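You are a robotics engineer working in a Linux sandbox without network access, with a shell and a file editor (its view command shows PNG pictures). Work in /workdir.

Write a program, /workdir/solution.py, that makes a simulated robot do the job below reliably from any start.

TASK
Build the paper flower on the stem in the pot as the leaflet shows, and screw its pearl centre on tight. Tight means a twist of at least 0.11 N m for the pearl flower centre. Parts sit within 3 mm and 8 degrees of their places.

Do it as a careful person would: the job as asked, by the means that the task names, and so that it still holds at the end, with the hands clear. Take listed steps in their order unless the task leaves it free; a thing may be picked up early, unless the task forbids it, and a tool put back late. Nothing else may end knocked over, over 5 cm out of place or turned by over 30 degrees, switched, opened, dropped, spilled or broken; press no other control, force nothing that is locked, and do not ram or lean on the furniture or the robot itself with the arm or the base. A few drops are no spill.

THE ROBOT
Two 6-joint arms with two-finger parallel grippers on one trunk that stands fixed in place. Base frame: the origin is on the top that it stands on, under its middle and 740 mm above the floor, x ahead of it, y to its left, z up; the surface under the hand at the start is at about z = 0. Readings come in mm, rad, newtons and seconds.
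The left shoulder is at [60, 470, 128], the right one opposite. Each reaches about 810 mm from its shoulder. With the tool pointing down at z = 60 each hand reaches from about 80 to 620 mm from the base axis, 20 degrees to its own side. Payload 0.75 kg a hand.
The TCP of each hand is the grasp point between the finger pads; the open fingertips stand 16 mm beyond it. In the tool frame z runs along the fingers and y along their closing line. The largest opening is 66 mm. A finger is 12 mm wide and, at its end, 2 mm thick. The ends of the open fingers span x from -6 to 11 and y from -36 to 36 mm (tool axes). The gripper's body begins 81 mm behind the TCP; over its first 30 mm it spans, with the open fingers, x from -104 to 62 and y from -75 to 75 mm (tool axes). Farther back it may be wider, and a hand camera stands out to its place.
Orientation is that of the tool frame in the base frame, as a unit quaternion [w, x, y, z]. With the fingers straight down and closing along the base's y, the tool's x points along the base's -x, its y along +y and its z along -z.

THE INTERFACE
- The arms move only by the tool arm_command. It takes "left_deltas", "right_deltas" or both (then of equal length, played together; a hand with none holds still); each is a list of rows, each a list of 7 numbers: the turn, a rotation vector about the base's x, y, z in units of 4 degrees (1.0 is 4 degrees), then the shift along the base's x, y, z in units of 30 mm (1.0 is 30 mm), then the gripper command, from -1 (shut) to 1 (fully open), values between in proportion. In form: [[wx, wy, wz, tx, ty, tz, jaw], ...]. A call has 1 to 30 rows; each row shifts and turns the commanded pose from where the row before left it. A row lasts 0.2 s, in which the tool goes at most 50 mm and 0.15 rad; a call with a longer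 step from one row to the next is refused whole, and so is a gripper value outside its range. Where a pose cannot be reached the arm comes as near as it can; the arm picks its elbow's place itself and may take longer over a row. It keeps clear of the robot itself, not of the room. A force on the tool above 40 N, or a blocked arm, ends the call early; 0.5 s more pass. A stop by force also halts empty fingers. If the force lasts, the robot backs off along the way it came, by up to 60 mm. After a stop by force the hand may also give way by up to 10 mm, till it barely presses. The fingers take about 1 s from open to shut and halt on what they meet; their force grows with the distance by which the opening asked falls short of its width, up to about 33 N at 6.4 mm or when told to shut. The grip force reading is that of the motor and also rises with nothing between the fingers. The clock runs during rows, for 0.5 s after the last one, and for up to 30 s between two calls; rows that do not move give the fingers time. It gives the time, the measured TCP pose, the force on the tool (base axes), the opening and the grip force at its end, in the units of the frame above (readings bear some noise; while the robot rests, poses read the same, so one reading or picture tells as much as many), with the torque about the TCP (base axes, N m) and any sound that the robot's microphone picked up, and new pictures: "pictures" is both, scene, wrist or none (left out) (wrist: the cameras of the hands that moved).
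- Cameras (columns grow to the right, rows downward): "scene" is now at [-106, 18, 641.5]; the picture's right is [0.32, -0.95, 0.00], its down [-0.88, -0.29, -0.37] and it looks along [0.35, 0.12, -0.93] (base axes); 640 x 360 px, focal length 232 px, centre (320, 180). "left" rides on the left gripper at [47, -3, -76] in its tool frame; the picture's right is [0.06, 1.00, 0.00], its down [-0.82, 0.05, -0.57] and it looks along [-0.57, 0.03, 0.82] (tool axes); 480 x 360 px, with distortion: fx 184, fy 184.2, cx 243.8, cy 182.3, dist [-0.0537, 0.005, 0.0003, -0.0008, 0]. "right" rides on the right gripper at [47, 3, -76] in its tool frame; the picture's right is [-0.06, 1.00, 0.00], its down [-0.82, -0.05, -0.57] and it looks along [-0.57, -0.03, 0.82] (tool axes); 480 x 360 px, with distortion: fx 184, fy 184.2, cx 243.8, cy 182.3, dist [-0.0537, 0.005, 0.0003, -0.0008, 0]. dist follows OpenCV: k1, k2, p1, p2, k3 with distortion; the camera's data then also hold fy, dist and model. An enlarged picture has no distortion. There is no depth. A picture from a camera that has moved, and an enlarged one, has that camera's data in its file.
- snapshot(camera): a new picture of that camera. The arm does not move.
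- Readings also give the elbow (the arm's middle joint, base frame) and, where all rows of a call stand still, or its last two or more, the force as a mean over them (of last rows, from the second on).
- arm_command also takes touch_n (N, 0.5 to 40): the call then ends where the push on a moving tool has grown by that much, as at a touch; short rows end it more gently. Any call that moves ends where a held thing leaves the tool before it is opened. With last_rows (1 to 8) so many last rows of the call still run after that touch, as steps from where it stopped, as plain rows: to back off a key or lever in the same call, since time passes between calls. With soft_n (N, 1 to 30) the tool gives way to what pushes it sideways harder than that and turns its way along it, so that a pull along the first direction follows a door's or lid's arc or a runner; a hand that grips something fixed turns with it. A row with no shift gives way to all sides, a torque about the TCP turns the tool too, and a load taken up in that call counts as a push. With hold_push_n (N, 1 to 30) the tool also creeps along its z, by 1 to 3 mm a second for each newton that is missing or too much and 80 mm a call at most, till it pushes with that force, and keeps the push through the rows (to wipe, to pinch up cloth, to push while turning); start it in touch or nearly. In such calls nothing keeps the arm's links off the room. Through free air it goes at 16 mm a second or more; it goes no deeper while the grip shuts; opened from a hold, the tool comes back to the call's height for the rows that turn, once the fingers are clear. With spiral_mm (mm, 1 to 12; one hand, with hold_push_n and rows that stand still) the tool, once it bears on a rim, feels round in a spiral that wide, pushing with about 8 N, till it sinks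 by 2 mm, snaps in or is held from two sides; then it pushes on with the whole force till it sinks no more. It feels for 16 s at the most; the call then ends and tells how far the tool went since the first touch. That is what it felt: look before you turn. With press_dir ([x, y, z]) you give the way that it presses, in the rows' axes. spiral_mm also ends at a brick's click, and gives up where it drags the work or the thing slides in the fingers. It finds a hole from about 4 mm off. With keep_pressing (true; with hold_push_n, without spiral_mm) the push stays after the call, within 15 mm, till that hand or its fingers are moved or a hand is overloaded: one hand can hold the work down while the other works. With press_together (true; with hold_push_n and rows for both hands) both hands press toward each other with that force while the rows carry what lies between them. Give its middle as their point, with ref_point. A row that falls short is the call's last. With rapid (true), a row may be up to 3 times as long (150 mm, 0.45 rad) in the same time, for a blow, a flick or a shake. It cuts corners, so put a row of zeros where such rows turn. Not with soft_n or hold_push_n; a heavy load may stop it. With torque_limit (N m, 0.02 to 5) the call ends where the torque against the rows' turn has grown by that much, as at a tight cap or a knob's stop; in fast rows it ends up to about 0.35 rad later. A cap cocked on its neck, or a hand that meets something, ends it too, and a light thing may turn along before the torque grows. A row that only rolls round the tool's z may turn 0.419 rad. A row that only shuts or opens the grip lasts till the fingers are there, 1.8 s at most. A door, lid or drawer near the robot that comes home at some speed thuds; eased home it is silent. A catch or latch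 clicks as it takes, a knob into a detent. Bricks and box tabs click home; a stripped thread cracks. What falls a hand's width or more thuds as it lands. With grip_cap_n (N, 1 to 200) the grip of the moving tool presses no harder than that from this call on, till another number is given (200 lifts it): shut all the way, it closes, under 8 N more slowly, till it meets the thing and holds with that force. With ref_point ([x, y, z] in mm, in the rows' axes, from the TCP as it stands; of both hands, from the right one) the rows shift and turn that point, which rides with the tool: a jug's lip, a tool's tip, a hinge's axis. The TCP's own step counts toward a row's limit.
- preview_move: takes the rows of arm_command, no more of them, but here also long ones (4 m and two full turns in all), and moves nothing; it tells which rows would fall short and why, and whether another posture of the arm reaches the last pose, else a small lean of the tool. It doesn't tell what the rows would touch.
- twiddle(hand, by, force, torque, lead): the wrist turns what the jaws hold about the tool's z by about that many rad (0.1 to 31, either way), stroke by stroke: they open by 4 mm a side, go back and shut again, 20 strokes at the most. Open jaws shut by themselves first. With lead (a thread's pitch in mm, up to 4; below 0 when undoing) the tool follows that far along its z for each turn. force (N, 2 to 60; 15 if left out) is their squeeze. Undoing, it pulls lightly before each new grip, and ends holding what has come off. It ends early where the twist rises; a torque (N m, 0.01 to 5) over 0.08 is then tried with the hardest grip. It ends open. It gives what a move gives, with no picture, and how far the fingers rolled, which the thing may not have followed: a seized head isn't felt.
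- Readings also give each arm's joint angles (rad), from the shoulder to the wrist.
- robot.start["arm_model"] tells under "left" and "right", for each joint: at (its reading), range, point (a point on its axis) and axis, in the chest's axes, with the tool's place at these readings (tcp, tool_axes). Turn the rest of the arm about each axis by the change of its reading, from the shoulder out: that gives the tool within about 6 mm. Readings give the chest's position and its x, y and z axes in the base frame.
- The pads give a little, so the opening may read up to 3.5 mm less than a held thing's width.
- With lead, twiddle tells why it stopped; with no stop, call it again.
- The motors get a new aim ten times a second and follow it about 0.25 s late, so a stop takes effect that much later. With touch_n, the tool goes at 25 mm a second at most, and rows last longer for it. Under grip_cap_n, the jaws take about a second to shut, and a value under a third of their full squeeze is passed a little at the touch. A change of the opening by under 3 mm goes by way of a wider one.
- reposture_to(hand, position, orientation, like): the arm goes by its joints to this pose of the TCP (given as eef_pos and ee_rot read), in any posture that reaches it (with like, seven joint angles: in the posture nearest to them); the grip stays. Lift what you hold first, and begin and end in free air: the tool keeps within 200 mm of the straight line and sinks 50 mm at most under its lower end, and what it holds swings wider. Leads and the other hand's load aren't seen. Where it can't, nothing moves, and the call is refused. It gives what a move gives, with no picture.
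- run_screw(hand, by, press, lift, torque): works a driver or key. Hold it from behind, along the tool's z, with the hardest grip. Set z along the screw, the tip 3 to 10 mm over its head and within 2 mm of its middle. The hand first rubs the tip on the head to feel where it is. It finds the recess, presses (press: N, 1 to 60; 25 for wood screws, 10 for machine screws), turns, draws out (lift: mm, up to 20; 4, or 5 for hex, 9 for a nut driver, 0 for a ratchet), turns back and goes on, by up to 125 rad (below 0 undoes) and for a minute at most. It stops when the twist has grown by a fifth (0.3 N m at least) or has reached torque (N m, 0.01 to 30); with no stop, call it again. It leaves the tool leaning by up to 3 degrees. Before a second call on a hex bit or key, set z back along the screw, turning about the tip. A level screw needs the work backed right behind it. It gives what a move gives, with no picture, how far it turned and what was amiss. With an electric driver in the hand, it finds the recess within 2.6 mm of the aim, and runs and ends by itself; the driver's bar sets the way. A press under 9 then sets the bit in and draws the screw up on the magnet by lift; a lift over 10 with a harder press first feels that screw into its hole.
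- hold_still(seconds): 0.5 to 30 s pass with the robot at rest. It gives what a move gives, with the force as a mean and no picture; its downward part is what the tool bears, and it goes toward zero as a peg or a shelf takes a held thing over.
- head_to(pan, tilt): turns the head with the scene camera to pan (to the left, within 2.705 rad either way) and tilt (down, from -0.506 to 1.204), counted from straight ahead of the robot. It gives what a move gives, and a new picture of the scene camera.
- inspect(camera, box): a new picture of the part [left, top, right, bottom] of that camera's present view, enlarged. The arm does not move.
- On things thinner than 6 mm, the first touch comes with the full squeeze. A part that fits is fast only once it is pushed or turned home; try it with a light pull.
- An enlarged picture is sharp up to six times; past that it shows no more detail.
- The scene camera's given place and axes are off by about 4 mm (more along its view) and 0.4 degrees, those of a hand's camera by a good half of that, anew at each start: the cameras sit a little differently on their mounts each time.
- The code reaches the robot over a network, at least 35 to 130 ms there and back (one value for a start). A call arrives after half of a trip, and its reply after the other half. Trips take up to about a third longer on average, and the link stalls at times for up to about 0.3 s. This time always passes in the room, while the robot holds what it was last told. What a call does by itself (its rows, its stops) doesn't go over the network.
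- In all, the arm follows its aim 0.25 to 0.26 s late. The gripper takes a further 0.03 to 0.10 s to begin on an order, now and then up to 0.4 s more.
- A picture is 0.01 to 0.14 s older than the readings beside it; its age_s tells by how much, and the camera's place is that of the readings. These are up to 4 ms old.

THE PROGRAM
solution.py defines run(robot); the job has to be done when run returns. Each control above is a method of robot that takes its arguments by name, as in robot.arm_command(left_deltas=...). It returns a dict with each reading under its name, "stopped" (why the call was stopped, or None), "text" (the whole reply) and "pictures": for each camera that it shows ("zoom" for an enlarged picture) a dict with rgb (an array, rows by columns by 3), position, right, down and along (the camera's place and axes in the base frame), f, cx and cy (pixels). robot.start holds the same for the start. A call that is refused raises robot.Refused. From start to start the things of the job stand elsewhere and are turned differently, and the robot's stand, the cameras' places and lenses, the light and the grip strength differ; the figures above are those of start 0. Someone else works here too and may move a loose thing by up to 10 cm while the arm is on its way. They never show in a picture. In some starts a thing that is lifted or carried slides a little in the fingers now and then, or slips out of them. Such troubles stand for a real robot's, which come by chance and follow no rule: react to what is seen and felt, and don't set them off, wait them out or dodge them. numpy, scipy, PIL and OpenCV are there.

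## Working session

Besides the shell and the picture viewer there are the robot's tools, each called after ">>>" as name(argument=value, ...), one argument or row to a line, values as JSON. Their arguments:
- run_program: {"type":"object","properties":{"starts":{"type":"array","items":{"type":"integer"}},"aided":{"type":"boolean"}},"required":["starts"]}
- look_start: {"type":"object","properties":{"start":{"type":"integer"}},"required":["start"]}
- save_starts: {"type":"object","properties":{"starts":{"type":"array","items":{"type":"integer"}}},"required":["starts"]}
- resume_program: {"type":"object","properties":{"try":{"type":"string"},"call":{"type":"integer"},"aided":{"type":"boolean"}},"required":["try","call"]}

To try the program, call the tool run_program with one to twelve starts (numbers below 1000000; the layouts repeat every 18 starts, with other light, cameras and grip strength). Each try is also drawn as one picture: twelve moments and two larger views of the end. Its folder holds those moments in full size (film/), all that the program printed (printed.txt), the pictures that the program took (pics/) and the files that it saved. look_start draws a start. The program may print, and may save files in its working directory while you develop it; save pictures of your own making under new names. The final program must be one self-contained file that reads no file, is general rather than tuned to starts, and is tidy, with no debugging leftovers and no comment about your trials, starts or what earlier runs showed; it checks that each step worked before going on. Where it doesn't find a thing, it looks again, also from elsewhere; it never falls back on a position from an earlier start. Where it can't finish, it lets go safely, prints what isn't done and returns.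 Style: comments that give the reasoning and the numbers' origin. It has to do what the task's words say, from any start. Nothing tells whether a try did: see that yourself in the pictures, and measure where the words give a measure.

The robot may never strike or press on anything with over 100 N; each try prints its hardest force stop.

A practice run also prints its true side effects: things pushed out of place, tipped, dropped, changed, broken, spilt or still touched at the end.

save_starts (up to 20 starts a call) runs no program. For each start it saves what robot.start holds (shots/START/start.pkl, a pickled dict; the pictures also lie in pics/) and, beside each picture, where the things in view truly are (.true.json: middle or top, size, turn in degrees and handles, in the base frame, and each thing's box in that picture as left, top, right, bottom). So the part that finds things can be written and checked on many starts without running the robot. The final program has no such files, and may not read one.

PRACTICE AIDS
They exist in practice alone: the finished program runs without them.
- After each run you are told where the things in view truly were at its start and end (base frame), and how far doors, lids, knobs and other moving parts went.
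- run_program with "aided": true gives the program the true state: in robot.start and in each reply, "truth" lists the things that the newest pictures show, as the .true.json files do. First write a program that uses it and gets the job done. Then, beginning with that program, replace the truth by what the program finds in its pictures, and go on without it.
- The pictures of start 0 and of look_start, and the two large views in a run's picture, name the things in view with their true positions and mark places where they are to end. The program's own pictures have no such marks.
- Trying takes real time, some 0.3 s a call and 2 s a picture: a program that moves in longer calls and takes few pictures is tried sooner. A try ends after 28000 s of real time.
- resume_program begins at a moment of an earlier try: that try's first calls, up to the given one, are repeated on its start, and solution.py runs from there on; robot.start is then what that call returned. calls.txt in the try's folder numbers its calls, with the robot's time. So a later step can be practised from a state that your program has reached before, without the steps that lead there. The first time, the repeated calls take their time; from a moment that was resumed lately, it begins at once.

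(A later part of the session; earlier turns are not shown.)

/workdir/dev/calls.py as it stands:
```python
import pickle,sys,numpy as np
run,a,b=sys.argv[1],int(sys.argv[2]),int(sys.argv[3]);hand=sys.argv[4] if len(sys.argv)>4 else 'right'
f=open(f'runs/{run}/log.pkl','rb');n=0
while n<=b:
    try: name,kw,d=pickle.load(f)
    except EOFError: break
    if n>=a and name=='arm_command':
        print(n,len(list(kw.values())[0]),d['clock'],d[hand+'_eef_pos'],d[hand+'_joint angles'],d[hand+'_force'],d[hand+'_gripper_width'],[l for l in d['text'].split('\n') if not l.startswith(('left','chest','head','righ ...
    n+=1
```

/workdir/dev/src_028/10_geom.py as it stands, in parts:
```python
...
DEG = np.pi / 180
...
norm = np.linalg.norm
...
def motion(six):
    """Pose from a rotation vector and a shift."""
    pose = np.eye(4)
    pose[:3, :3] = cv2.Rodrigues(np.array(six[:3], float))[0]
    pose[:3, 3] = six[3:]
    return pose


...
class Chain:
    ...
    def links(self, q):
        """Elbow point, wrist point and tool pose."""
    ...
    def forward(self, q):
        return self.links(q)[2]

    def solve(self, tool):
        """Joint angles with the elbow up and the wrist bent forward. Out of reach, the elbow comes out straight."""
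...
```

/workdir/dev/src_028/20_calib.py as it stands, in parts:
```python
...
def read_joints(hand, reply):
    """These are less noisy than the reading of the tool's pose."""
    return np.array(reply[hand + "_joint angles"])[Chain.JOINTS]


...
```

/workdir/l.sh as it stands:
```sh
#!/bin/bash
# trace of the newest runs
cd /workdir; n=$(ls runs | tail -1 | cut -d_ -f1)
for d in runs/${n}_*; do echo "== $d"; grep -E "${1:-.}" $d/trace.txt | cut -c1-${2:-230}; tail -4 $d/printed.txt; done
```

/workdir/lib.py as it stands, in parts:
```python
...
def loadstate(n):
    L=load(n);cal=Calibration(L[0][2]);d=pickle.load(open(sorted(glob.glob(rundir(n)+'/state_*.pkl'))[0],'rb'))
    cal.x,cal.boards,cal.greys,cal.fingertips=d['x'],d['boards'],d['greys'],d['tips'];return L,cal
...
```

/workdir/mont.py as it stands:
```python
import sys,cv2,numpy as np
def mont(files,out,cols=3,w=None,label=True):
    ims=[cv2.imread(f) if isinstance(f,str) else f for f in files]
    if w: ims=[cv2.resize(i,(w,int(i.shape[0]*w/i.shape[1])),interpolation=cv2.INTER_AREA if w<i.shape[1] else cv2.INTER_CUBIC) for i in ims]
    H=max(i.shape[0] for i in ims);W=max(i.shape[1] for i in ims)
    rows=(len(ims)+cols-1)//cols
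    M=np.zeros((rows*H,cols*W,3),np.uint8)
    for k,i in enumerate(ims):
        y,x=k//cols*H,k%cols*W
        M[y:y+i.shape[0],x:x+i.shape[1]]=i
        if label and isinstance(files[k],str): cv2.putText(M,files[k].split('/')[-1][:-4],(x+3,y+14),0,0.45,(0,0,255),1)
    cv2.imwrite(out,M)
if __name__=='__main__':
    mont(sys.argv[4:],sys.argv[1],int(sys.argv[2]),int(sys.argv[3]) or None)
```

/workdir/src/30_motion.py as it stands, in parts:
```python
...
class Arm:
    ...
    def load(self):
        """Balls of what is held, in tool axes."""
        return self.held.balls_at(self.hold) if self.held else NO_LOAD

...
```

```bash
cd /workdir; ./l.sh "SETB|drive_to_stop|wrench|screw_on|choose_grip p[ie]|misturn|tri " 200; d=runs/035_start33; awk '/STATE 0/{p=1} p' $d/trace.txt | cut -c1-220 | head -120
```

```text
== runs/035_start29
[37 68s] SETBACK the right arm was stopped: stopped in row 10 (right hand): the arm was blocked (upper arm on something outside); the commanded pose is now the measured one
[192 0s] misturn calyx 10.7
[192 0s] misturn calyx 10.7
[213 0s] misturn calyx 0.4
[254 0s] misturn purple ring -1.3
[254 0s] misturn purple ring -1.3
[255 0s] choose_grip pink ring left [ 0.3  0.  20.5] lean 26.0 side 0.0 spin 90.0
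[299 0s] misturn pink ring 0.5
[299 0s] misturn pink ring 0.5
[352 0s] misturn white ring 3.4
[352 0s] misturn white ring 3.4
[394 0s] SETBACK no hand can take the pearl as it lies
[400 0s] SETBACK no hand can take the pearl as it lies
[406 0s] SETBACK no hand can take the pearl as it lies
[412 0s] SETBACK no hand can take the pearl as it lies
[418 0s] SETBACK no hand can take the pearl as it lies
[424 0s] choose_grip pearl left [ 3.9  0.  20.2] lean -18.0 side 0.0 spin 150.0
[442 0s]   tri 12.0 q0.89 [249.9   1.  186.9] o131 o132
[442 0s]   tri 2.8 q0.81 [249.1   0.9 198.9] o133 o134
[468 0s] choose_wrench left [-0.  0. 19.] lean 0.0 side 0.0 spin 0.0 back 236
[579 0s] drive_to_stop left p3.0 False tot 1311 lo[-0.5 -0.9 -2.1] hi[0.5 0.1 0. ] fr 0.046/0.032 w25.9 -3 3 5 3 0 5 7 6 5 0 5 1
[658 0s] drive_to_stop left p3.0 False tot 1641 lo[-1.2  0.  -1.5] hi[1.7 3.4 0.7] fr 0.050/0.030 w25.9 4 3 4 6 6 5 10r222 6 9 -0 8 6
[733 0s] drive_to_stop left p3.0 False tot 1971 lo[-0.8 -0.3 -2.1] hi[1.  1.1 0.7] fr 0.051/0.028 w25.9 6 3 6 10 7 7 9 7 9 2 4 3
[782 0s] drive_to_stop left p3.0 True tot 2271 lo[-1.8 -1.5 -2. ] hi[0.4 0.9 0.6] fr 0.051/0.028 w26.1 5 6 8<1>r104 2 3 -2 6 8<1>r54 6<1>r45 12<1>r35 11<1>r25 17<2>r16
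[809 0s] drive_to_stop left p7.0 True tot 2299 lo[-0.3 -0.3 -0.7] hi[0.6 0.4 0. ] fr 0.051/0.028 w26.1 12r13 20r9 22r5 24r2 36r359
[812 0s] screw_on weig[248.0, -1.0] z0 y173 t0; larg z139 y157 t0; pink z151 y8 t0; smal z163 y-121 t0; pear[248.0, -1.0] z187 y172 t0
Setback: no hand can take the pearl as it lies.
Setback: no hand can take the pearl as it lies.
Setback: no hand can take the pearl as it lies.
Done: all eight parts are on the stem, and the pearl is tight.
== runs/035_start30
[193 0s] misturn calyx 0.5
[193 0s] misturn calyx 0.5
[239 0s] misturn purple ring -0.6
[239 0s] misturn purple ring -0.6
[240 0s] choose_grip pink ring left [ 0.3  0.  20.5] lean 26.0 side 0.0 spin 126.0
[289 0s] misturn pink ring 0.0
[289 0s] misturn pink ring 0.0
[327 0s] misturn white ring 0.2
[327 0s] misturn white ring 0.2
[381 0s] choose_grip pick pearl right [-0.1  0.  20.5] lean 30.0 side 0.0 spin -30.0
[405 0s] choose_grip pearl right [ 3.2  0.  19.7] lean -10.0 side 0.0 spin -150.0
[426 0s]   tri 12.0 q0.72 [268.5   6.4 186.6] o102 o103
[426 0s]   tri 2.8 q0.96 [268.5   6.7 199. ] o104 o105
[453 0s] choose_wrench left [-0.  0. 19.] lean 0.0 side 0.0 spin 0.0 back 234
[589 0s] drive_to_stop left p3.0 False tot 1980 lo[-0.3 -0.5 -1.6] hi[1.  0.5 0.2] fr 0.041/0.030 w26.2 4 4 3 3 4 9 3 5 4 8 8 8
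[638 0s] drive_to_stop left p3.0 True tot 2280 lo[-0.3 -0.7 -2. ] hi[0.6 0.3 0. ] fr 0.041/0.030 w26.2 5 -0 4 7 9 6 5 5 6 7 8 17r325
[664 0s] drive_to_stop left p7.0 True tot 2308 lo[-0.1 -0.5 -0.9] hi[1.3 0.  0.7] fr 0.041/0.030 w26.2 15r321 22r318 21r314 19<1>r312 32<1>r310
[667 0s] screw_on weig[265.0, 9.0] z0 y-93 t0; larg z139 y-83 t0; pink z151 y67 t0; smal z163 y-137 t0; pear[265.0, 9.0] z187 y-143 t0
Done: all eight parts are on the stem, and the pearl is tight.
== runs/035_start31
[103 0s] choose_grip pick sleeve left [30.1  0.  26.9] lean -60.0 side 0.0 spin -144.0
[205 0s] misturn calyx 9.0
[205 0s] misturn calyx 9.0
[226 0s] misturn calyx 0.6
[271 0s] misturn purple ring 2.7
[271 0s] misturn purple ring 2.7
[272 0s] choose_grip pink ring left [ 0.3  0.  20.5] lean 26.0 side 0.0 spin 108.0
[274 0s] SETBACK the pink ring is not where it was
[291 0s] choose_grip pink ring left [ 0.3  0.  20.5] lean 26.0 side 0.0 spin -36.0
[338 0s] misturn pink ring -4.7
[338 0s] misturn pink ring -4.7
[358 0s] misturn pink ring 0.6
[398 0s] misturn white ring 2.8
[398 0s] misturn white ring 2.8
[449 0s] choose_grip pick pearl right [-0.1  0.  20.5] lean 30.0 side 0.0 spin -30.0
[468 0s] choose_grip pearl right [ 3.2  0.  19.7] lean -10.0 side 0.0 spin -150.0
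[484 0s]   tri 12.0 q0.61 [241.2   2.9 186.7] o135 o136
[484 0s]   tri 2.8 q0.96 [240.8   2.5 198.5] o137 o138
[509 0s] choose_wrench left [-0.  0. 19.] lean 0.0 side 0.0 spin 0.0 back 234
[628 0s] drive_to_stop left p3.0 False tot 1443 lo[-1.2 -1.  -1.8] hi[0.7 0.4 0.6] fr 0.051/0.028 w26.2 -0 7 7 6 8 8 -0 5 5 7 3 4
[705 0s] drive_to_stop left p3.0 False tot 1773 lo[-2.5 -2.7 -2.8] hi[1.1 0.1 0. ] fr 0.048/0.026 w26.2 5 5 4 4 5 3 2 3 4 8 3 5
[781 0s] drive_to_stop left p3.0 False tot 2103 lo[-0.7 -0.6 -1.6] hi[0.2 0.6 0.1] fr 0.048/0.024 w26.2 6 -0 5 4 3 6 6 4 5 3 3 4
[804 0s] drive_to_stop left p3.0 True tot 2433 lo[-0.  -0.5 -0.4] hi[0.8 0.  0.7] fr 0.048/0.024 w26.2 2 5 10r234 4 6 14r204 22r195
[816 0s] drive_to_stop left p7.0 True tot 2461 lo[-1.  -0.2 -0.9] hi[0.  0.3 0. ] fr 0.048/0.024 w26.2 29r193 28r191
[819 0s] screw_on weig[238.0, 2.0] z0 y147 t0; larg z139 y63 t0; pink z151 y26 t0; smal z163 y88 t0; pear[238.0, 2.0] z187 y-22 t0
Setback: the pink ring is not where it was.
Done: all eight parts are on the stem, and the pearl is tight.
== runs/035_start33
[116 0s] SETBACK the sleeve has shifted in the fingers
[133 0s] SETBACK the sleeve has shifted in the fingers
[168 0s] SETBACK the right arm cannot reach that far
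[187 0s] SETBACK the right arm cannot reach that far
[217 0s] SETBACK the left arm cannot reach that far
[230 0s] SETBACK the left hand does not reach the stem with this hold
[273 0s] SETBACK the stem does not show through the sleeve
[273 0s] SETBACK 7 attempts have failed
Not done: the white ring is not on the stem.
Not done: the stamen ring is not on the stem.
Not done: the pearl is not on the stem.
Not done: the pearl is not screwed tight.
[59 0s] STATE 0 call 59
[60 0s]   rec scene leaf pair q0.88 [ 434.8 -377.     4.3] ax[-1.   0.1] tilt 1.0 yaw 89.0 o013
[60 0s] choose_grip leaf pair right [ 0.3  0.  20.5] lean 26.0 side 0.0 spin 114.0
[62 0s]   rec right leaf pair q0.99 [ 433.7 -375.7    4.7] ax[-3.8  1.2] tilt 4.0 yaw 89.0 o014
[62 0s]   fit 2 right leaf pair q0.93 [ 433.2 -375.5    4.1] ax[-1.3  0.3] tilt 1.3 yaw 88.9 o015
[64 104s] glide right to [ 441.1 -379.3   44.5] miss [ 0.9 -0.5 -0.2] F[-2.1, 0.2, -2.0]
[65 0s]   rec right leaf pair q0.86 [ 433.8 -375.5    4.5] ax[-3.9  0.7] tilt 4.0 yaw 88.9 o016
[65 0s]   fit 3 right leaf pair q0.91 [ 433.3 -375.4    4.3] ax[-1.5  0.3] tilt 1.5 yaw 88.9 o017
[67 107s] glide right to [ 441.2 -379.2   22.7] miss [1.2 1.1 1. ] F[-1.4, -0.6, -2.0]
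[67 107s] feed True 1.2,1.1,-188/0
[68 108s] settle miss [-0.5 -0.3  1.4]
[68 108s] feed True -0.5,-0.3,-187/0
[68 108s] settle miss [-0.5 -0.3  1.4]
[69 109s] set_opening 0 -> 22.7 32.9N
[69 109s] grasp [-0.6  0.  21.6] lean 26.2 side -0.4 spin 113.6 w22.7
[73 0s] sight_held q0.91 [ 0.8 -1.3 21.8] lean 25.6 side 0.7 spin 113.6 o018
[75 124s] glide right to [356.3 -89.5 225.4] miss [-0.2  0.2  1.1] F[3.0, 3.4, 1.2]
[77 0s] sight_held q0.90 [ 0.3 -1.  22.3] lean 25.6 side 0.7 spin 113.6 o019
[77 0s]   tip [365.7 -93.7  -0. ] moved [ 0.  -0.2 -0. ] hub-tip [-0.5  0.4  8.4]
[77 0s] settle miss [ -0.5   0.4 206.4]
[79 0s] sight_held q0.89 [ 1.3 -1.1 22.2] lean 25.6 side 0.7 spin 113.6 o020
[79 0s]   tip [365.6 -93.7   0. ] moved [-0.1  0.1  0. ] hub-tip [-0.6  0.3  8.4]
[81 128s] settle miss [  0.1  -0.4 207.4]
[90 137s] feed True 0.1,-0.4,9/0 0.4,-1.2,8/0 0.2,1.2,6/1 -0.3,0.3,4/0 0.5,-0.9,1/0 -0.3,-0.4,-3/0 0.4,0.5,-3/2 0.2,0.2,-6/2 -0.5,-0.7,-8/3 -0.4,-0.5,-13/0
[92 142s] glide right to [355.8 -89.2 124.5] miss [-0.1 -0.3  0.4] F[1.9, 3.4, 0.1]
[93 143s] set_opening 36.0 -> 35.8 0.1N
[95 147s] glide right to [355.8 -89.2 247.5] miss [-1.2  0.2  0.5] F[-1.8, -4.0, -3.3]
[98 0s]   rec scene pot q0.75 [363.8 -93.6   0.7] ax[0.2 0.1] tilt 0.3 yaw -8.4 o021
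[99 0s]   rec scene Thread q0.93 [365.7 -93.6  -0. ] ax[-0. -0.] tilt 0.0 yaw 0.0 o022
[100 0s]   rec scene Covered q1.00 [364.9 -94.5  71. ] ax[ 0. -0.] tilt 0.0 yaw 84.4 o023
[102 0s]   rec scene leaf pair q0.78 [365.6 -94.   70.2] ax[0.2 0. ] tilt 0.2 yaw 84.2 o024
[102 0s] STATE 1 call 102
[103 0s]   rec scene sleeve q0.94 [487.4 -32.2  -1.1] ax[-1.6  0.2] tilt 1.6 yaw -15.4 o025
[103 0s] choose_grip sleeve left [-16.4   0.   40.2] lean 38.0 side 0.0 spin -114.0
[105 0s]   rec left sleeve q0.98 [484.5 -32.6  -0.5] ax[0.1 0.3] tilt 0.4 yaw -15.4 o026
[105 0s]   fit 2 left sleeve q0.91 [484.8 -32.1   2.6] ax[-0.4  0.4] tilt 0.5 yaw -5.0 o027
[107 164s] glide left to [480.6 -20.7  66.3] miss [-0.2  1.4 -2.3] F[4.3, -3.4, 0.3]
[108 0s]   rec left sleeve q0.95 [484.6 -32.6  -0.3] ax[0.1 0.2] tilt 0.3 yaw -6.7 o028
[108 0s]   fit 3 left sleeve q0.92 [484.6 -32.2   1.7] ax[-0.1  0.3] tilt 0.3 yaw -40.5 o029
[110 168s] glide left to [487.9 -20.6  43.5] miss [ 1.1 -0.8  2.1] F[1.5, -1.2, -0.8]
[111 169s] feed True 1.2,-0.8,-163/0 -0.5,0.5,-169/0
[111 169s] settle miss [-0.5  0.5 -3.1]
[111 169s] feed True -0.5,0.5,-169/0
[111 169s] settle miss [-0.5  0.5 -3.1]
[112 170s] set_opening 0 -> 18.8 33.3N
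[112 170s] grasp [-14.1   0.   38.1] lean 37.6 side -0.0 spin -113.6 w18.8
[116 0s]   hub q0.21 o030
[116 0s] SETBACK the sleeve has shifted in the fingers
[120 0s]   rec scene pot q0.75 [363.8 -93.6   0.7] ax[0.2 0.1] tilt 0.2 yaw -8.5 o031
[121 0s]   rec scene Thread q0.93 [365.6 -93.6  -0. ] ax[-0. -0.] tilt 0.0 yaw 0.0 o032
[122 0s]   rec scene Covered q1.00 [364.9 -94.5  71. ] ax[ 0. -0.] tilt 0.0 yaw 84.4 o033
[124 0s]   rec scene calyx q1.00 [ 233.5 -418.5    7.3] ax[ 0.5 -0. ] tilt 0.5 yaw 71.9 o034
[125 0s]   rec scene purple ring q0.96 [442.2 210.1   4.1] ax[-0.5 -0.4] tilt 0.6 yaw 28.5 o035
[126 0s]   rec scene pink ring q0.96 [191.2  87.1   7.7] ax[ 0.5 -0.7] tilt 0.9 yaw 3.3 o036
[127 0s]   rec scene white ring q1.00 [ 189.5 -257.5    3.8] ax[-14.    0.7] tilt 14.1 yaw 31.2 o037
[128 0s]   rec scene stamen ring q0.98 [194.4 211.5   6.4] ax[0.5 0.1] tilt 0.5 yaw 20.4 o038
[129 0s]   rec scene pearl q0.71 [123.  -61.7   1.7] ax[-3.   1.7] tilt 3.4 yaw 2.7 o039
[133 0s]   hub q0.38 o040
[133 0s] SETBACK the sleeve has shifted in the fingers
[136 0s]   rec scene pot q0.76 [363.8 -93.6   0.7] ax[0.2 0.1] tilt 0.3 yaw -8.4 o041
[137 0s]   rec scene Thread q0.95 [365.7 -93.5  -0. ] ax[-0. -0.] tilt 0.0 yaw 0.0 o042
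[138 0s]   rec scene Covered q1.00 [364.9 -94.5  71. ] ax[ 0. -0.] tilt 0.0 yaw 84.4 o043
[140 0s]   rec scene calyx q1.00 [ 233.4 -418.4    7.4] ax[ 0.5 -0. ] tilt 0.5 yaw 71.9 o044
[141 0s]   rec scene purple ring q0.97 [442.8 210.4   3.4] ax[-0.5 -0.5] tilt 0.7 yaw 28.7 o045
[142 0s]   rec scene pink ring q0.96 [191.1  87.1   7.8] ax[ 0.5 -0.7] tilt 0.8 yaw 3.3 o046
[143 0s]   rec scene white ring q1.00 [ 189.4 -257.4    4. ] ax[-14.    0.7] tilt 14.1 yaw 31.2 o047
[144 0s]   rec scene stamen ring q0.98 [194.4 211.5   6.3] ax[0.6 0.2] tilt 0.6 yaw 20.1 o048
[145 0s]   rec scene pearl q0.71 [123.  -61.7   1.7] ax[-2.9  1.7] tilt 3.4 yaw 2.3 o049
[148 216s] glide left to [288.7 188.   54.8] miss [-2.4  1.8  1.1] F[-0.8, 1.3, -2.5]
[157 225s] feed False -2.5,1.8,-153/0 -1.4,-0.1,-155/2 -0.0,0.3,-157/1 0.4,-0.5,-158/3 -0.1,0.4,-160/4 -0.3,0.8,-161/0 -0.4,0.3,-162/1 -0.3,0.2,-162/4 -0.3,0.2,-162/4 0.1,0.3,-162/0
[158 226s] set_opening 32.0 -> 32.5 0.0N
[161 0s]   rec scene sleeve q0.99 [290.  200.2   5.8] ax[-1.2 -0.3] tilt 1.3 yaw -12.8 o050
[161 0s] choose_grip sleeve right [-16.4   0.   40.2] lean 38.0 side 0.0 spin 84.0
[164 0s]   rec right sleeve q1.00 [287.  199.3   6.1] ax[-0.2 -0.3] tilt 0.3 yaw -16.1 o051
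[164 0s]   fit 2 right sleeve q0.99 [287.3 198.8   9.6] ax[-0.7 -0.3] tilt 0.8 yaw -31.1 o052
[167 253s] glide right to [281.8 187.9  73.3] miss [ 0.4 -0.7  2. ] F[4.5, 15.1, 0.7]
[168 0s]   rec right sleeve q0.97 [287.2 199.8   6.8] ax[-0.3 -0.3] tilt 0.4 yaw -34.0 o053
[168 0s]   fit 3 right sleeve q0.97 [287.  199.1  10.2] ax[-0.4 -0.4] tilt 0.6 yaw -77.2 o054
[168 0s] SETBACK the right arm cannot reach that far
[173 0s]   rec scene pot q0.76 [363.8 -93.6   0.7] ax[0.2 0.1] tilt 0.3 yaw -8.3 o055
[174 0s]   rec scene Thread q0.95 [365.7 -93.6  -0. ] ax[-0. -0.] tilt 0.0 yaw 0.0 o056
[175 0s]   rec scene Covered q1.00 [364.9 -94.5  71. ] ax[ 0. -0.] tilt 0.0 yaw 84.4 o057
[177 0s]   rec scene sleeve q0.99 [290.5 200.4   5.2] ax[-1.3 -0.4] tilt 1.4 yaw -12.7 o058
[178 0s]   rec scene calyx q1.00 [ 233.5 -418.5    7.2] ax[0.6 0. ] tilt 0.6 yaw -0.1 o059
[179 0s]   rec scene purple ring q0.97 [443.9 210.6   2.2] ax[-0.8 -0.4] tilt 0.9 yaw 28.4 o060
[180 0s]   rec scene pink ring q0.96 [191.9  87.2   6.3] ax[ 0.2 -0.9] tilt 1.0 yaw 3.3 o061
[181 0s]   rec scene white ring q1.00 [ 189.5 -257.5    3.9] ax[-13.9   0.7] tilt 14.1 yaw 31.2 o062
[182 0s]   rec scene stamen ring q0.98 [194.5 211.4   6.4] ax[0.2 0.1] tilt 0.2 yaw 21.4 o063
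[183 0s]   rec scene pearl q0.70 [123.  -61.7   1.7] ax[-2.7  1.6] tilt 3.2 yaw 2.1 o064
[184 0s]   rec scene sleeve q0.99 [290.3 200.5   5.8] ax[-1.6 -0.8] tilt 1.8 yaw -10.6 o065
[184 0s] choose_grip sleeve right [-16.4   0.   40.2] lean 38.0 side 0.0 spin 90.0
[187 0s]   rec right sleeve q1.00 [287.2 199.4   6.3] ax[-0.2 -0.3] tilt 0.3 yaw -13.1 o066
[187 0s]   fit 2 right sleeve q0.99 [287.6 198.9   9.9] ax[-0.8 -0.4] tilt 0.8 yaw -53.8 o067
[187 0s] SETBACK the right arm cannot reach that far
[192 0s]   rec scene pot q0.75 [363.8 -93.6   0.7] ax[0.2 0.1] tilt 0.2 yaw -8.4 o068
[193 0s]   rec scene Thread q0.93 [365.7 -93.6  -0. ] ax[-0. -0.] tilt 0.0 yaw 0.0 o069
[194 0s]   rec scene Covered q1.00 [364.9 -94.5  71. ] ax[ 0. -0.] tilt 0.0 yaw 84.4 o070
[196 0s]   rec scene sleeve q0.99 [290.5 200.4   5.1] ax[-1.3 -0.4] tilt 1.4 yaw -13.0 o071
[197 0s]   rec scene calyx q0.99 [ 233.4 -418.4    7.4] ax[ 0.6 -0.1] tilt 0.6 yaw 71.9 o072
[198 0s]   rec scene purple ring q0.98 [442.7 210.2   3.6] ax[-0.6 -0.4] tilt 0.7 yaw 28.5 o073
[199 0s]   rec scene pink ring q0.96 [191.2  87.    7.6] ax[ 0.5 -0.8] tilt 0.9 yaw 3.3 o074
[200 0s]   rec scene white ring q1.00 [ 189.5 -257.4    4. ] ax[-14.    0.7] tilt 14.2 yaw 31.2 o075
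[201 0s]   rec scene stamen ring q0.99 [194.5 211.4   6.5] ax[0.3 0.1] tilt 0.3 yaw 20.9 o076
[202 0s]   rec scene pearl q0.71 [123.1 -61.7   1.5] ax[-2.9  1.6] tilt 3.3 yaw 2.1 o077
[203 0s]   rec scene sleeve q0.99 [288.4 199.3   8.3] ax[-1.3 -0.3] tilt 1.4 yaw 9.4 o078
[203 0s] choose_grip sleeve left [-16.4   0.   40.2] lean 38.0 side 0.0 spin -6.0
[205 0s]   rec left sleeve q1.00 [288.8 199.4   4.5] ax[0.2 0.3] tilt 0.4 yaw 7.7 o079
[205 0s]   fit 2 left sleeve q0.97 [289.3 199.6   5.8] ax[-0.3  0.1] tilt 0.3 yaw -5.9 o080
[207 295s] glide left to [300.9 199.6  69.7] miss [-0.2  0.1  1.1] F[1.5, -1.4, -1.0]
[208 0s]   rec left sleeve q0.93 [288.6 200.1   4.3] ax[-0.   0.3] tilt 0.3 yaw -9.1 o081
[208 0s]   fit 3 left sleeve q0.95 [289.3 200.    7.6] ax[-0.1  0.1] tilt 0.1 yaw 6.5 o082
[210 298s] glide left to [300.8 202.6  49.5] miss [-1.6  0.1  0.8] F[4.7, -2.2, -0.5]
[210 298s] feed True -1.5,0.1,-159/0
[211 299s] settle miss [-0.4  0.4 -0.8]
[211 299s] feed True -0.4,0.4,-160/0
[211 299s] settle miss [-0.4  0.4 -0.8]
[212 300s] set_opening 0 -> 18.8 33.0N
[212 300s] grasp [-15.9   0.1  39.6] lean 37.3 side -0.2 spin -6.0 w18.8
[217 0s]   hub q0.45 o083
[217 0s] sight_held q0.45 [-8.7  4.4 43.6] lean 26.5 side -4.7 spin -5.5 o083
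```

```bash
cd /workdir && cat > dev/yaws.py <<'EOF'
import pickle,sys,glob
for run in sys.argv[1:]:
  f=open(f'runs/{run}/log.pkl','rb');n=0;last={};print(run)
  while True:
    try: name,kw,d=pickle.load(f)
    except EOFError: break
    out=[]
    for t in d.get('truth',[]):
        k=t['name'].split();k=k[0][:4]+k[1][:2]
        if k in('weigfl','greepa','tealpa','largpu','pinkpe','smalwh') and t['centre'][2]>70 and t['centre'][2]<180 and last.get(k)!=t['yaw']:
            last[k]=t['yaw'];out.append(f"{k} {t['yaw']:.0f} z{t['foot_top_z'][0]:.0f}")
    if out: print('  ',n,*out)
    n+=1
EOF
./py dev/yaws.py 035_start31 035_start29 033_start13| cut -c1-150; ./py dev/calls.py 035_start29 33 39; d=runs/035_start33; awk '/^.217/{p=1} p' $d/trace.txt | grep -v "rec scene"| cut -c1-220 | head -70
```

```text
035_start31
   0 weigfl 150 z0
   91 greepa -90 z103
   93 greepa -91 z70
   194 tealpa -59 z128
   196 tealpa -58 z127
   215 tealpa -67 z130
   260 largpu 62 z140
   327 pinkpe 24 z150
   330 pinkpe 25 z151
   346 pinkpe 24 z148
   347 greepa -90 z70 tealpa -63 z127 largpu 66 z139 pinkpe 29 z149
   349 pinkpe 30 z150
   387 smalwh 92 z166
   388 smalwh 93 z163
   503 smalwh 92 z163
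   523 weigfl 149 z0 greepa -91 z70 tealpa -64 z127 pinkpe 29 z150
   524 largpu 65 z139
   601 smalwh 91 z163
   603 weigfl 148 z0
   605 greepa -92 z70 tealpa -65 z127 pinkpe 28 z151
   666 largpu 64 z139
   678 smalwh 90 z163
   682 weigfl 147 z0
   684 greepa -93 z70 pinkpe 27 z151
   685 tealpa -66 z127
   748 largpu 63 z139
   797 smalwh 89 z163
   799 pinkpe 26 z151
   801 smalwh 88 z163
035_start29
   0 weigfl 177 z0
   92 greepa -48 z113
   181 tealpa 94 z130
   182 tealpa 93 z131
   183 tealpa 94 z127
   202 tealpa 83 z128
   204 tealpa 84 z127
   243 largpu 161 z142
   288 pinkpe 13 z155
   319 smalwh -51 z114
   339 smalwh -116 z166
   384 largpu 162 z139
   621 largpu 161 z138
   693 weigfl 176 z0
   694 tealpa 83 z127 pinkpe 12 z151
   706 smalwh -117 z163
   708 greepa -49 z70
   753 largpu 160 z139
   755 weigfl 175 z0 tealpa 82 z127 pinkpe 11 z151
   759 smalwh -118 z163
   761 greepa -50 z70
   771 largpu 159 z139
   775 weigfl 174 z0 pinkpe 10 z151 smalwh -119 z163
   777 tealpa 81 z127
   779 greepa -51 z70 largpu 158 z139 pinkpe 9 z151 smalwh -120 z163
   781 weigfl 173 z0 greepa -52 z70 tealpa 80 z127 largpu 157 z139 pinkpe 8 z151 smalwh -121 z163
033_start13
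   0 weigfl 150 z0
   88 greepa -12 z112
   208 tealpa 39 z131
   210 tealpa 40 z127
   228 tealpa 46 z128
   230 tealpa 47 z127
   268 largpu 87 z141
   285 tealpa 46 z126
   286 largpu 86 z138
   287 largpu 89 z139
   288 largpu 80 z142
   329 pinkpe 39 z153
   349 tealpa 47 z127 largpu 81 z139 pinkpe 47 z153
   392 smalwh -146 z168
   411 smalwh -145 z161
   412 smalwh -155 z164
   414 smalwh -156 z163
33 6 60.3 [372.0, -306.0, 316.4] [0.389, 0.065, 0.0, 1.204, 0.18, 1.941, 0.668] [9.2, 4.1, 5.2] 66.0 []
35 9 63.9 [311.0, -100.6, 243.6] [1.014, 0.342, 0.0, 1.056, -0.093, 1.773, 1.471] [-5.6, -10.0, -5.4] 66.0 []
37 10 67.8 [227.5, -257.0, 270.5] [1.04, -0.559, 0.0, 2.009, -0.192, 1.281, 0.763] [0.4, -1.0, -2.2] 66.0 ['the right upper arm leant on something, up to 39 N', 'hardest press of base, trunk or arm so far: 38 N', 'stops so far: 1', 'stopped in row 10 (right hand): the arm was blocked (upper arm on something outside); the commanded pose is now the measured one']
38 10 70.4 [365.4, -147.8, 300.5] [0.737, 0.335, 0.0, 0.876, 0.178, 1.888, 0.62] [-8.9, -8.3, -8.1] 66.0 ['the right upper arm leant on something, up to 12 N', 'hardest press of base, trunk or arm so far: 38 N', 'stops so far: 1']
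[217 0s]   hub q0.45 o083
[217 0s] sight_held q0.45 [-8.7  4.4 43.6] lean 26.5 side -4.7 spin -5.5 o083
[217 0s] SETBACK the left arm cannot reach that far
[230 0s] SETBACK the left hand does not reach the stem with this hold
[244 334s] glide left to [296.1 150.1  59.1] miss [-0.2  0.7 -0.6] F[4.4, -5.7, 0.3]
[251 341s] feed False -0.3,0.8,-153/0 0.1,-0.4,-155/2 0.3,-0.7,-157/3 0.1,-0.4,-159/3 0.2,0.7,-160/1 -0.2,-0.0,-160/4 0.4,0.4,-160/4 0.4,0.4,-160/0
[252 342s] set_opening 32.0 -> 31.6 0.0N
[255 0s] choose_grip sleeve right [-13.6   0.   41.8] lean 32.0 side 0.0 spin 156.0
[258 0s]   rec right sleeve q1.00 [289.4 150.7   7. ] ax[-0.4 -0.1] tilt 0.5 yaw 10.6 o103
[258 0s]   fit 2 right sleeve q0.98 [289.8 150.5  10.1] ax[-1.2 -0.2] tilt 1.2 yaw 22.7 o104
[260 360s] glide right to [281.6 142.7  74.5] miss [-1.3 -0.4 -2.8] F[-0.9, -6.3, -3.2]
[261 0s]   rec right sleeve q0.98 [289.2 151.3   7.3] ax[-0.3 -0.2] tilt 0.4 yaw 20.9 o105
[261 0s]   fit 3 right sleeve q0.98 [289.5 150.7  10.6] ax[-1.  -0.1] tilt 1.0 yaw 12.1 o106
[263 363s] glide right to [280.1 144.4  53.1] miss [ 0.4 -0.9  2.3] F[-2.5, -6.8, -2.2]
[264 364s] feed True 0.4,-0.9,-155/0 -0.1,-0.1,-156/0
[264 364s] settle miss [-0.1 -0.1  1.1]
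[264 364s] feed True -0.1,-0.1,-156/0
[264 364s] settle miss [-0.1 -0.1  1.1]
[265 365s] set_opening 0 -> 18.8 32.7N
[265 365s] grasp [-14.    0.1  42.8] lean 31.9 side -0.3 spin 156.1 w18.8
[269 0s]   hub q0.46 o107
[269 0s] sight_held q0.46 [-9.1 -1.8 49.1] lean 21.3 side 1.1 spin 156.0 o107
[271 375s] glide right to [356.8 -90.6 255.1] miss [0.6 0.4 0.6] F[2.1, 4.2, 0.9]
[273 0s]   hub q0.46 o108
[273 0s] sight_held q0.46 [-8.4 -2.6 50.3] lean 20.7 side 2.1 spin 156.0 o108
[273 0s] SETBACK the stem does not show through the sleeve
[273 0s] SETBACK 7 attempts have failed
[277 389s] glide right to [ 205.2 -111.2   60.1] miss [1.1 0.2 1.4] F[1.6, 2.2, -0.4]
[288 400s] feed False 1.1,0.1,-151/0 0.6,0.1,-151/2 -1.1,0.2,-155/0 -0.4,0.5,-156/1 0.3,-0.0,-158/1 0.2,-0.4,-161/0 0.1,-0.7,-162/1 0.4,0.3,-162/2 0.5,0.7,-162/4 0.1,0.8,-162/5 0.2,1.1,-161/5 0.0,0.5,-162/0
[289 402s] set_opening 32.0 -> 31.6 0.0N
```

```bash
cd /workdir && d=runs/035_start33; ./py mont.py /tmp/m.png 3 480 $d/o030.jpg $d/o040.jpg $d/o083.jpg $d/o107.jpg $d/o108.jpg $(grep -A12 "choose_grip sleeve" runs/035_start29/trace.txt >/dev/null; for r in 29 30 31; do o=$(awk '/choose_grip sleeve/{p=1} p&&/sight_held/{print $NF; exit}' runs/035_start$r/trace.txt); echo runs/035_start$r/$o.jpg; done); for r in runs/03[1235]_*; do awk '/choose_grip sleeve/{p=1} /STATE 2/{p=0} p&&/sight_held|grasp/' $r/trace.txt | head -4; done
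```

```text
[149 224s] grasp [-11.2  -0.   44. ] lean 25.9 side 0.1 spin -5.9 w18.4
[153 0s] sight_held q0.90 [-10.8   1.   46.4] lean 24.7 side -0.2 spin -5.9 o035
[157 0s] sight_held q0.89 [-11.1   0.1  47. ] lean 24.8 side 0.1 spin -5.9 o036
[159 0s] sight_held q0.89 [-11.    0.3  46.7] lean 24.6 side -0.0 spin -5.9 o037
[118 178s] grasp [-10.6  -0.1  43.7] lean 25.8 side 0.2 spin 125.9 w18.9
[123 0s] sight_held q0.91 [-13.7  -0.9  46.5] lean 27.1 side 0.3 spin 125.9 o030
[127 0s] sight_held q0.90 [-13.4  -0.6  45.9] lean 27.3 side 0.3 spin 125.9 o031
[132 0s] sight_held q0.90 [-12.8  -0.4  45.9] lean 27.1 side 0.2 spin 125.9 o032
[159 249s] grasp [-9.8  0.1 41.5] lean 26.0 side -0.3 spin 0.1 w19.1
[163 0s] sight_held q0.88 [-8.3 -0.5 42.8] lean 24.7 side -0.1 spin 0.1 o049
[167 0s] sight_held q0.88 [-8.5 -0.1 42.8] lean 25.3 side -0.1 spin 0.1 o050
[169 0s] sight_held q0.89 [-8.3  0.2 42.5] lean 25.2 side -0.1 spin 0.1 o051
[121 189s] grasp [-11.8  -0.3  43.9] lean 26.1 side 0.7 spin 40.3 w18.7
[124 0s] sight_held q0.94 [-13.1   1.1  45.5] lean 26.6 side 0.3 spin 40.3 o030
[128 0s] sight_held q0.94 [-12.8   0.3  45.3] lean 26.4 side 0.3 spin 40.3 o031
[131 0s] sight_held q0.94 [-11.7   0.7  44.5] lean 26.3 side 0.1 spin 40.3 o032
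[142 232s] grasp [-10.4  -0.1  41.6] lean 26.0 side 0.4 spin 0.0 w19.1
[146 0s] sight_held q0.88 [-10.4   0.2  43.9] lean 25.4 side -0.6 spin 0.0 o035
[150 0s] sight_held q0.89 [-10.7   0.3  43.3] lean 25.4 side -0.4 spin 0.0 o036
[153 0s] sight_held q0.90 [-10.5   0.6  43. ] lean 25.4 side -0.6 spin 0.0 o037
[108 173s] grasp [-10.4   0.   41.7] lean 25.7 side -0.0 spin 41.8 w18.7
[113 0s] sight_held q0.91 [-9.9  1.5 42.7] lean 25.3 side -0.7 spin 41.8 o030
[117 0s] sight_held q0.92 [-10.4   1.5  43.1] lean 25.4 side -0.7 spin 41.8 o031
[119 0s] sight_held q0.93 [-10.    1.2  42.5] lean 25.4 side -0.5 spin 41.8 o032
[115 160s] grasp [-11.2   0.1  42.4] lean 26.3 side -0.3 spin 42.5 w18.8
[119 0s] sight_held q0.91 [-12.1  -0.2  44.6] lean 26.5 side -0.1 spin 42.5 o030
[123 0s] sight_held q0.90 [-12.2   0.3  44.1] lean 26.5 side -0.3 spin 42.5 o031
[126 0s] sight_held q0.90 [-12.5   0.1  44.3] lean 26.5 side -0.1 spin 42.5 o032
[117 177s] grasp [-10.1  -0.   42. ] lean 26.3 side 0.1 spin 42.1 w18.6
[121 0s] sight_held q0.90 [-12.1   0.5  46.2] lean 26.5 side 0.4 spin 42.1 o030
[125 0s] sight_held q0.90 [-11.4   0.8  44.7] lean 26.5 side 0.4 spin 42.1 o031
[128 0s] sight_held q0.89 [-12.2   0.3  45.3] lean 26.5 side 0.6 spin 42.1 o032
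[135 222s] grasp [-10.2   0.   42.6] lean 26.1 side -0.0 spin 0.2 w19.0
[139 0s] sight_held q0.91 [-11.8  -0.4  44.1] lean 24.3 side 0.7 spin 0.2 o035
[143 0s] sight_held q0.88 [-11.7   0.1  44.2] lean 24.4 side 0.2 spin 0.2 o036
[145 0s] sight_held q0.90 [-11.4  -0.2  44. ] lean 24.3 side 0.6 spin 0.2 o037
[112 170s] grasp [-14.1   0.   38.1] lean 37.6 side -0.0 spin -113.6 w18.8
[212 300s] grasp [-15.9   0.1  39.6] lean 37.3 side -0.2 spin -6.0 w18.8
[217 0s] sight_held q0.45 [-8.7  4.4 43.6] lean 26.5 side -4.7 spin -5.5 o083
[265 365s] grasp [-14.    0.1  42.8] lean 31.9 side -0.3 spin 156.1 w18.8
```

View /tmp/m.png

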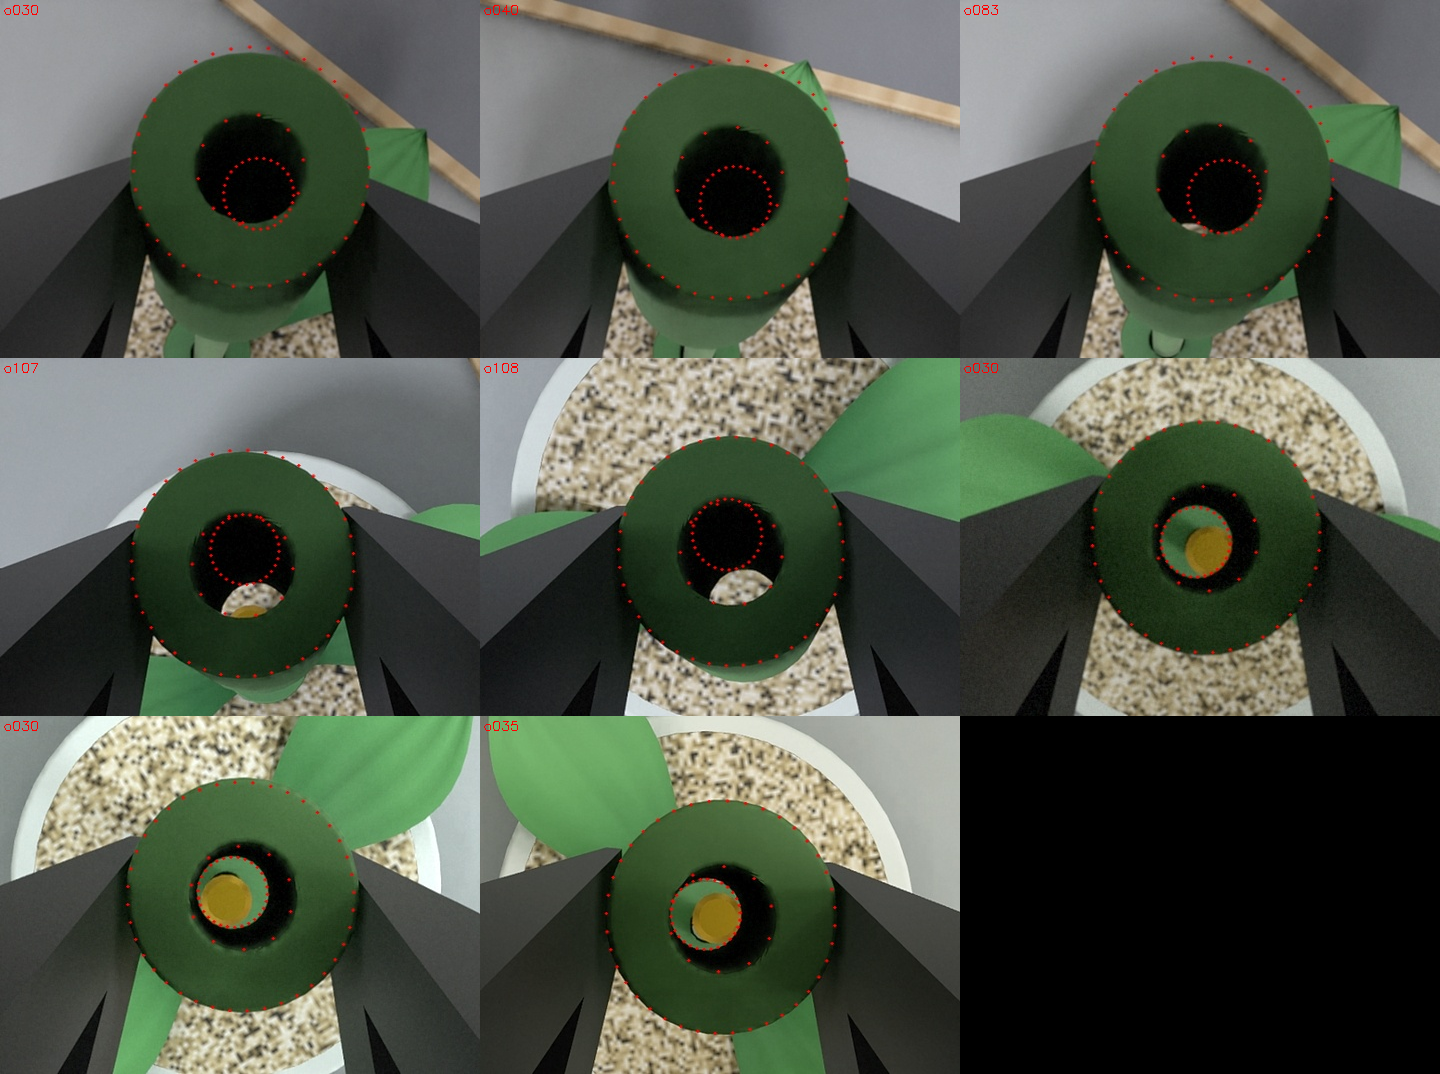

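```bash
cd /workdir && cat > dev/moves.py <<'EOF'
import pickle,sys,glob,numpy as np
for run in sorted(glob.glob('runs/0[1-9]*')):
  try:f=open(f'{run}/log.pkl','rb')
  except: continue
  n=0;last={}
  while True:
    try: name,kw,d=pickle.load(f)
    except Exception: break
    for t in d.get('truth',[]):
        k=t['name'];c=np.array(t['centre'])
        if k in last and t['foot_top_z'][0]<8 and last[k]['foot_top_z'][0]<8 and np.linalg.norm(c-last[k]['centre'])>15: print(run,n,k,last[k]['centre'],last[k]['yaw'],'->',c,t['yaw'],t['tilt'],round(np.linalg.norm(c-last[k]['centre'])))
        last[k]=t
    n+=1
EOF
./py dev/moves.py; cat > /tmp/a.py <<'EOF'
import sys; sys.path.insert(0,'/workdir')
from lib import *
L,cal=loadstate('35.29')
ch=cal.chains['right']
print(L[37][2]['text'])
q=read_joints('right',L[35][2]);p=ch.forward(q)
for r in L[37][1]['right_deltas']:
    r=np.array(r);m=motion([*r[:3]*4*DEG,0,0,0]);p[:3,:3]=m[:3,:3]@p[:3,:3];p[:3,3]+=r[3:6]*30
    q=ch.solve(p);print(q,ch.links(q)[0],p[:3,3])
ys=[]
for d in sorted(glob.glob('runs/0[23]*')):
    try:f=open(d+'/log.pkl','rb')
    except: continue
    e=[]
    while True:
        try: name,kw,r=pickle.load(f)
        except Exception: break
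        if 'right_elbow' in r: e.append(r['right_elbow'])
    if e: print(d,min(e,key=lambda x:x[1]))
EOF
./py /tmp/a.py
```

```text
clock: 67.8
left_eef_pos: [246.6, 479.2, 297.9]
left_ee_rot: [0.13, 0.0, 0.991, -0.001]
left_force: [1.6, -0.9, 0.8]
left_wrist_torque: [0.03, -0.01, 0.05]
left_gripper_width: 66.0
left_grip_force: 0.0
left_joint angles: [-0.07, -0.705, 0.0, 1.951, 0.021, 1.635, -0.068]
left_elbow: [-88.9, 458.9, 394.9]
right_eef_pos: [227.5, -257.0, 270.5]
right_ee_rot: [0.2, -0.142, 0.964, 0.099]
right_force: [0.4, -1.0, -2.2]
right_wrist_torque: [0.06, -0.08, 0.0]
right_gripper_width: 66.0
right_grip_force: 0.0
right_joint angles: [1.04, -0.559, 0.0, 2.009, -0.192, 1.281, 0.763]
right_elbow: [5.0, -562.9, 414.2]
right joints allow a turn about the tool's z of: [2.269, -3.665]
the right upper arm leant on something, up to 39 N
chest position: [0.0, 0.0, 127.9]
chest axes: [[1.0, 0.0, 0.0], [0.0, 1.0, 0.0], [0.0, 0.0, 1.0]]
head pan, tilt: [-0.002, 1.052]
hardest press of base, trunk or arm so far: 38 N
stops so far: 1
stopped in row 10 (right hand): the arm was blocked (upper arm on something outside); the commanded pose is now the measured one
[ 1.01  0.27  1.13 -0.1   1.74  1.42] [ 131.9  -354.29  401.94] [ 304.95 -112.5   256.44]
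[ 1.02  0.19  1.2  -0.1   1.71  1.37] [ 120.55 -372.37  411.56] [ 298.26 -124.87  268.07]
[ 1.02  0.08  1.31 -0.12  1.65  1.28] [ 103.36 -399.42  422.51] [ 288.31 -143.27  278.19]
[ 1.02 -0.03  1.43 -0.13  1.59  1.2 ] [  85.85 -427.5   429.87] [ 277.87 -162.62  285.25]
[ 1.03 -0.14  1.55 -0.15  1.53  1.11] [  68.26 -456.28  433.52] [ 267.11 -182.61  289.17]
[ 1.03 -0.25  1.67 -0.16  1.46  1.02] [  50.81 -485.43  433.41] [ 256.21 -202.89  289.9 ]
[ 1.04 -0.37  1.79 -0.18  1.4   0.93] [  33.75 -514.61  429.53] [ 245.34 -223.13  287.46]
[ 1.04 -0.48  1.91 -0.19  1.34  0.85] [  17.32 -543.48  421.91] [ 234.67 -242.98  281.88]
[ 1.05 -0.59  2.02 -0.21  1.28  0.76] [   1.79 -571.72  410.6 ] [ 224.36 -262.11  273.26]
[ 1.05 -0.59  2.02 -0.21  1.28  0.76] [   1.79 -571.72  410.6 ] [ 224.36 -262.11  273.26]
runs/020_start1 [126.0, -294.7, 370.0]
runs/021_start1 [-85.0, -461.0, 397.1]
runs/022_start1 [-85.0, -461.0, 397.1]
runs/023_start1 [-85.0, -461.0, 397.1]
runs/024_start1 [-85.0, -461.0, 397.1]
runs/025_start1 [127.0, -293.2, 368.0]
runs/026_start1 [132.1, -293.2, 367.0]
runs/027_start1 [125.9, -296.1, 370.1]
runs/028_start1 [126.1, -293.2, 368.0]
runs/029_start2 [-84.9, -461.2, 397.0]
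runs/030_start2 [-87.0, -458.9, 396.0]
runs/031_start7 [32.9, -568.2, 416.0]
runs/031_start9 [22.1, -517.0, 428.0]
runs/032_start13 [24.0, -517.1, 427.9]
runs/032_start8 [53.1, -473.1, 434.0]
runs/033_start13 [-105.9, -537.1, 376.0]
runs/033_start8 [36.9, -546.0, 423.1]
runs/034_start13 [-87.1, -462.0, 395.8]
runs/035_start29 [5.0, -562.9, 414.2]
runs/035_start30 [11.9, -553.0, 419.0]
runs/035_start31 [-14.9, -516.1, 421.0]
runs/035_start33 [-48.9, -510.9, 411.0]Traceback (most recent call last):
  File "/workdir/dev/moves.py", line 11, in <module>
    if k in last and t['foot_top_z'][0]<8 and last[k]['foot_top_z'][0]<8 and np.linalg.norm(c-last[k]['centre'])>15: print(run,n,k,last[k]['centre'],last[k]['yaw'],'->',c,t['yaw'],t['tilt'],round(np.linalg.norm(c-last[k]['centre'])))
                     ~^^^^^^^^^^^^^^
KeyError: 'foot_top_z'
```

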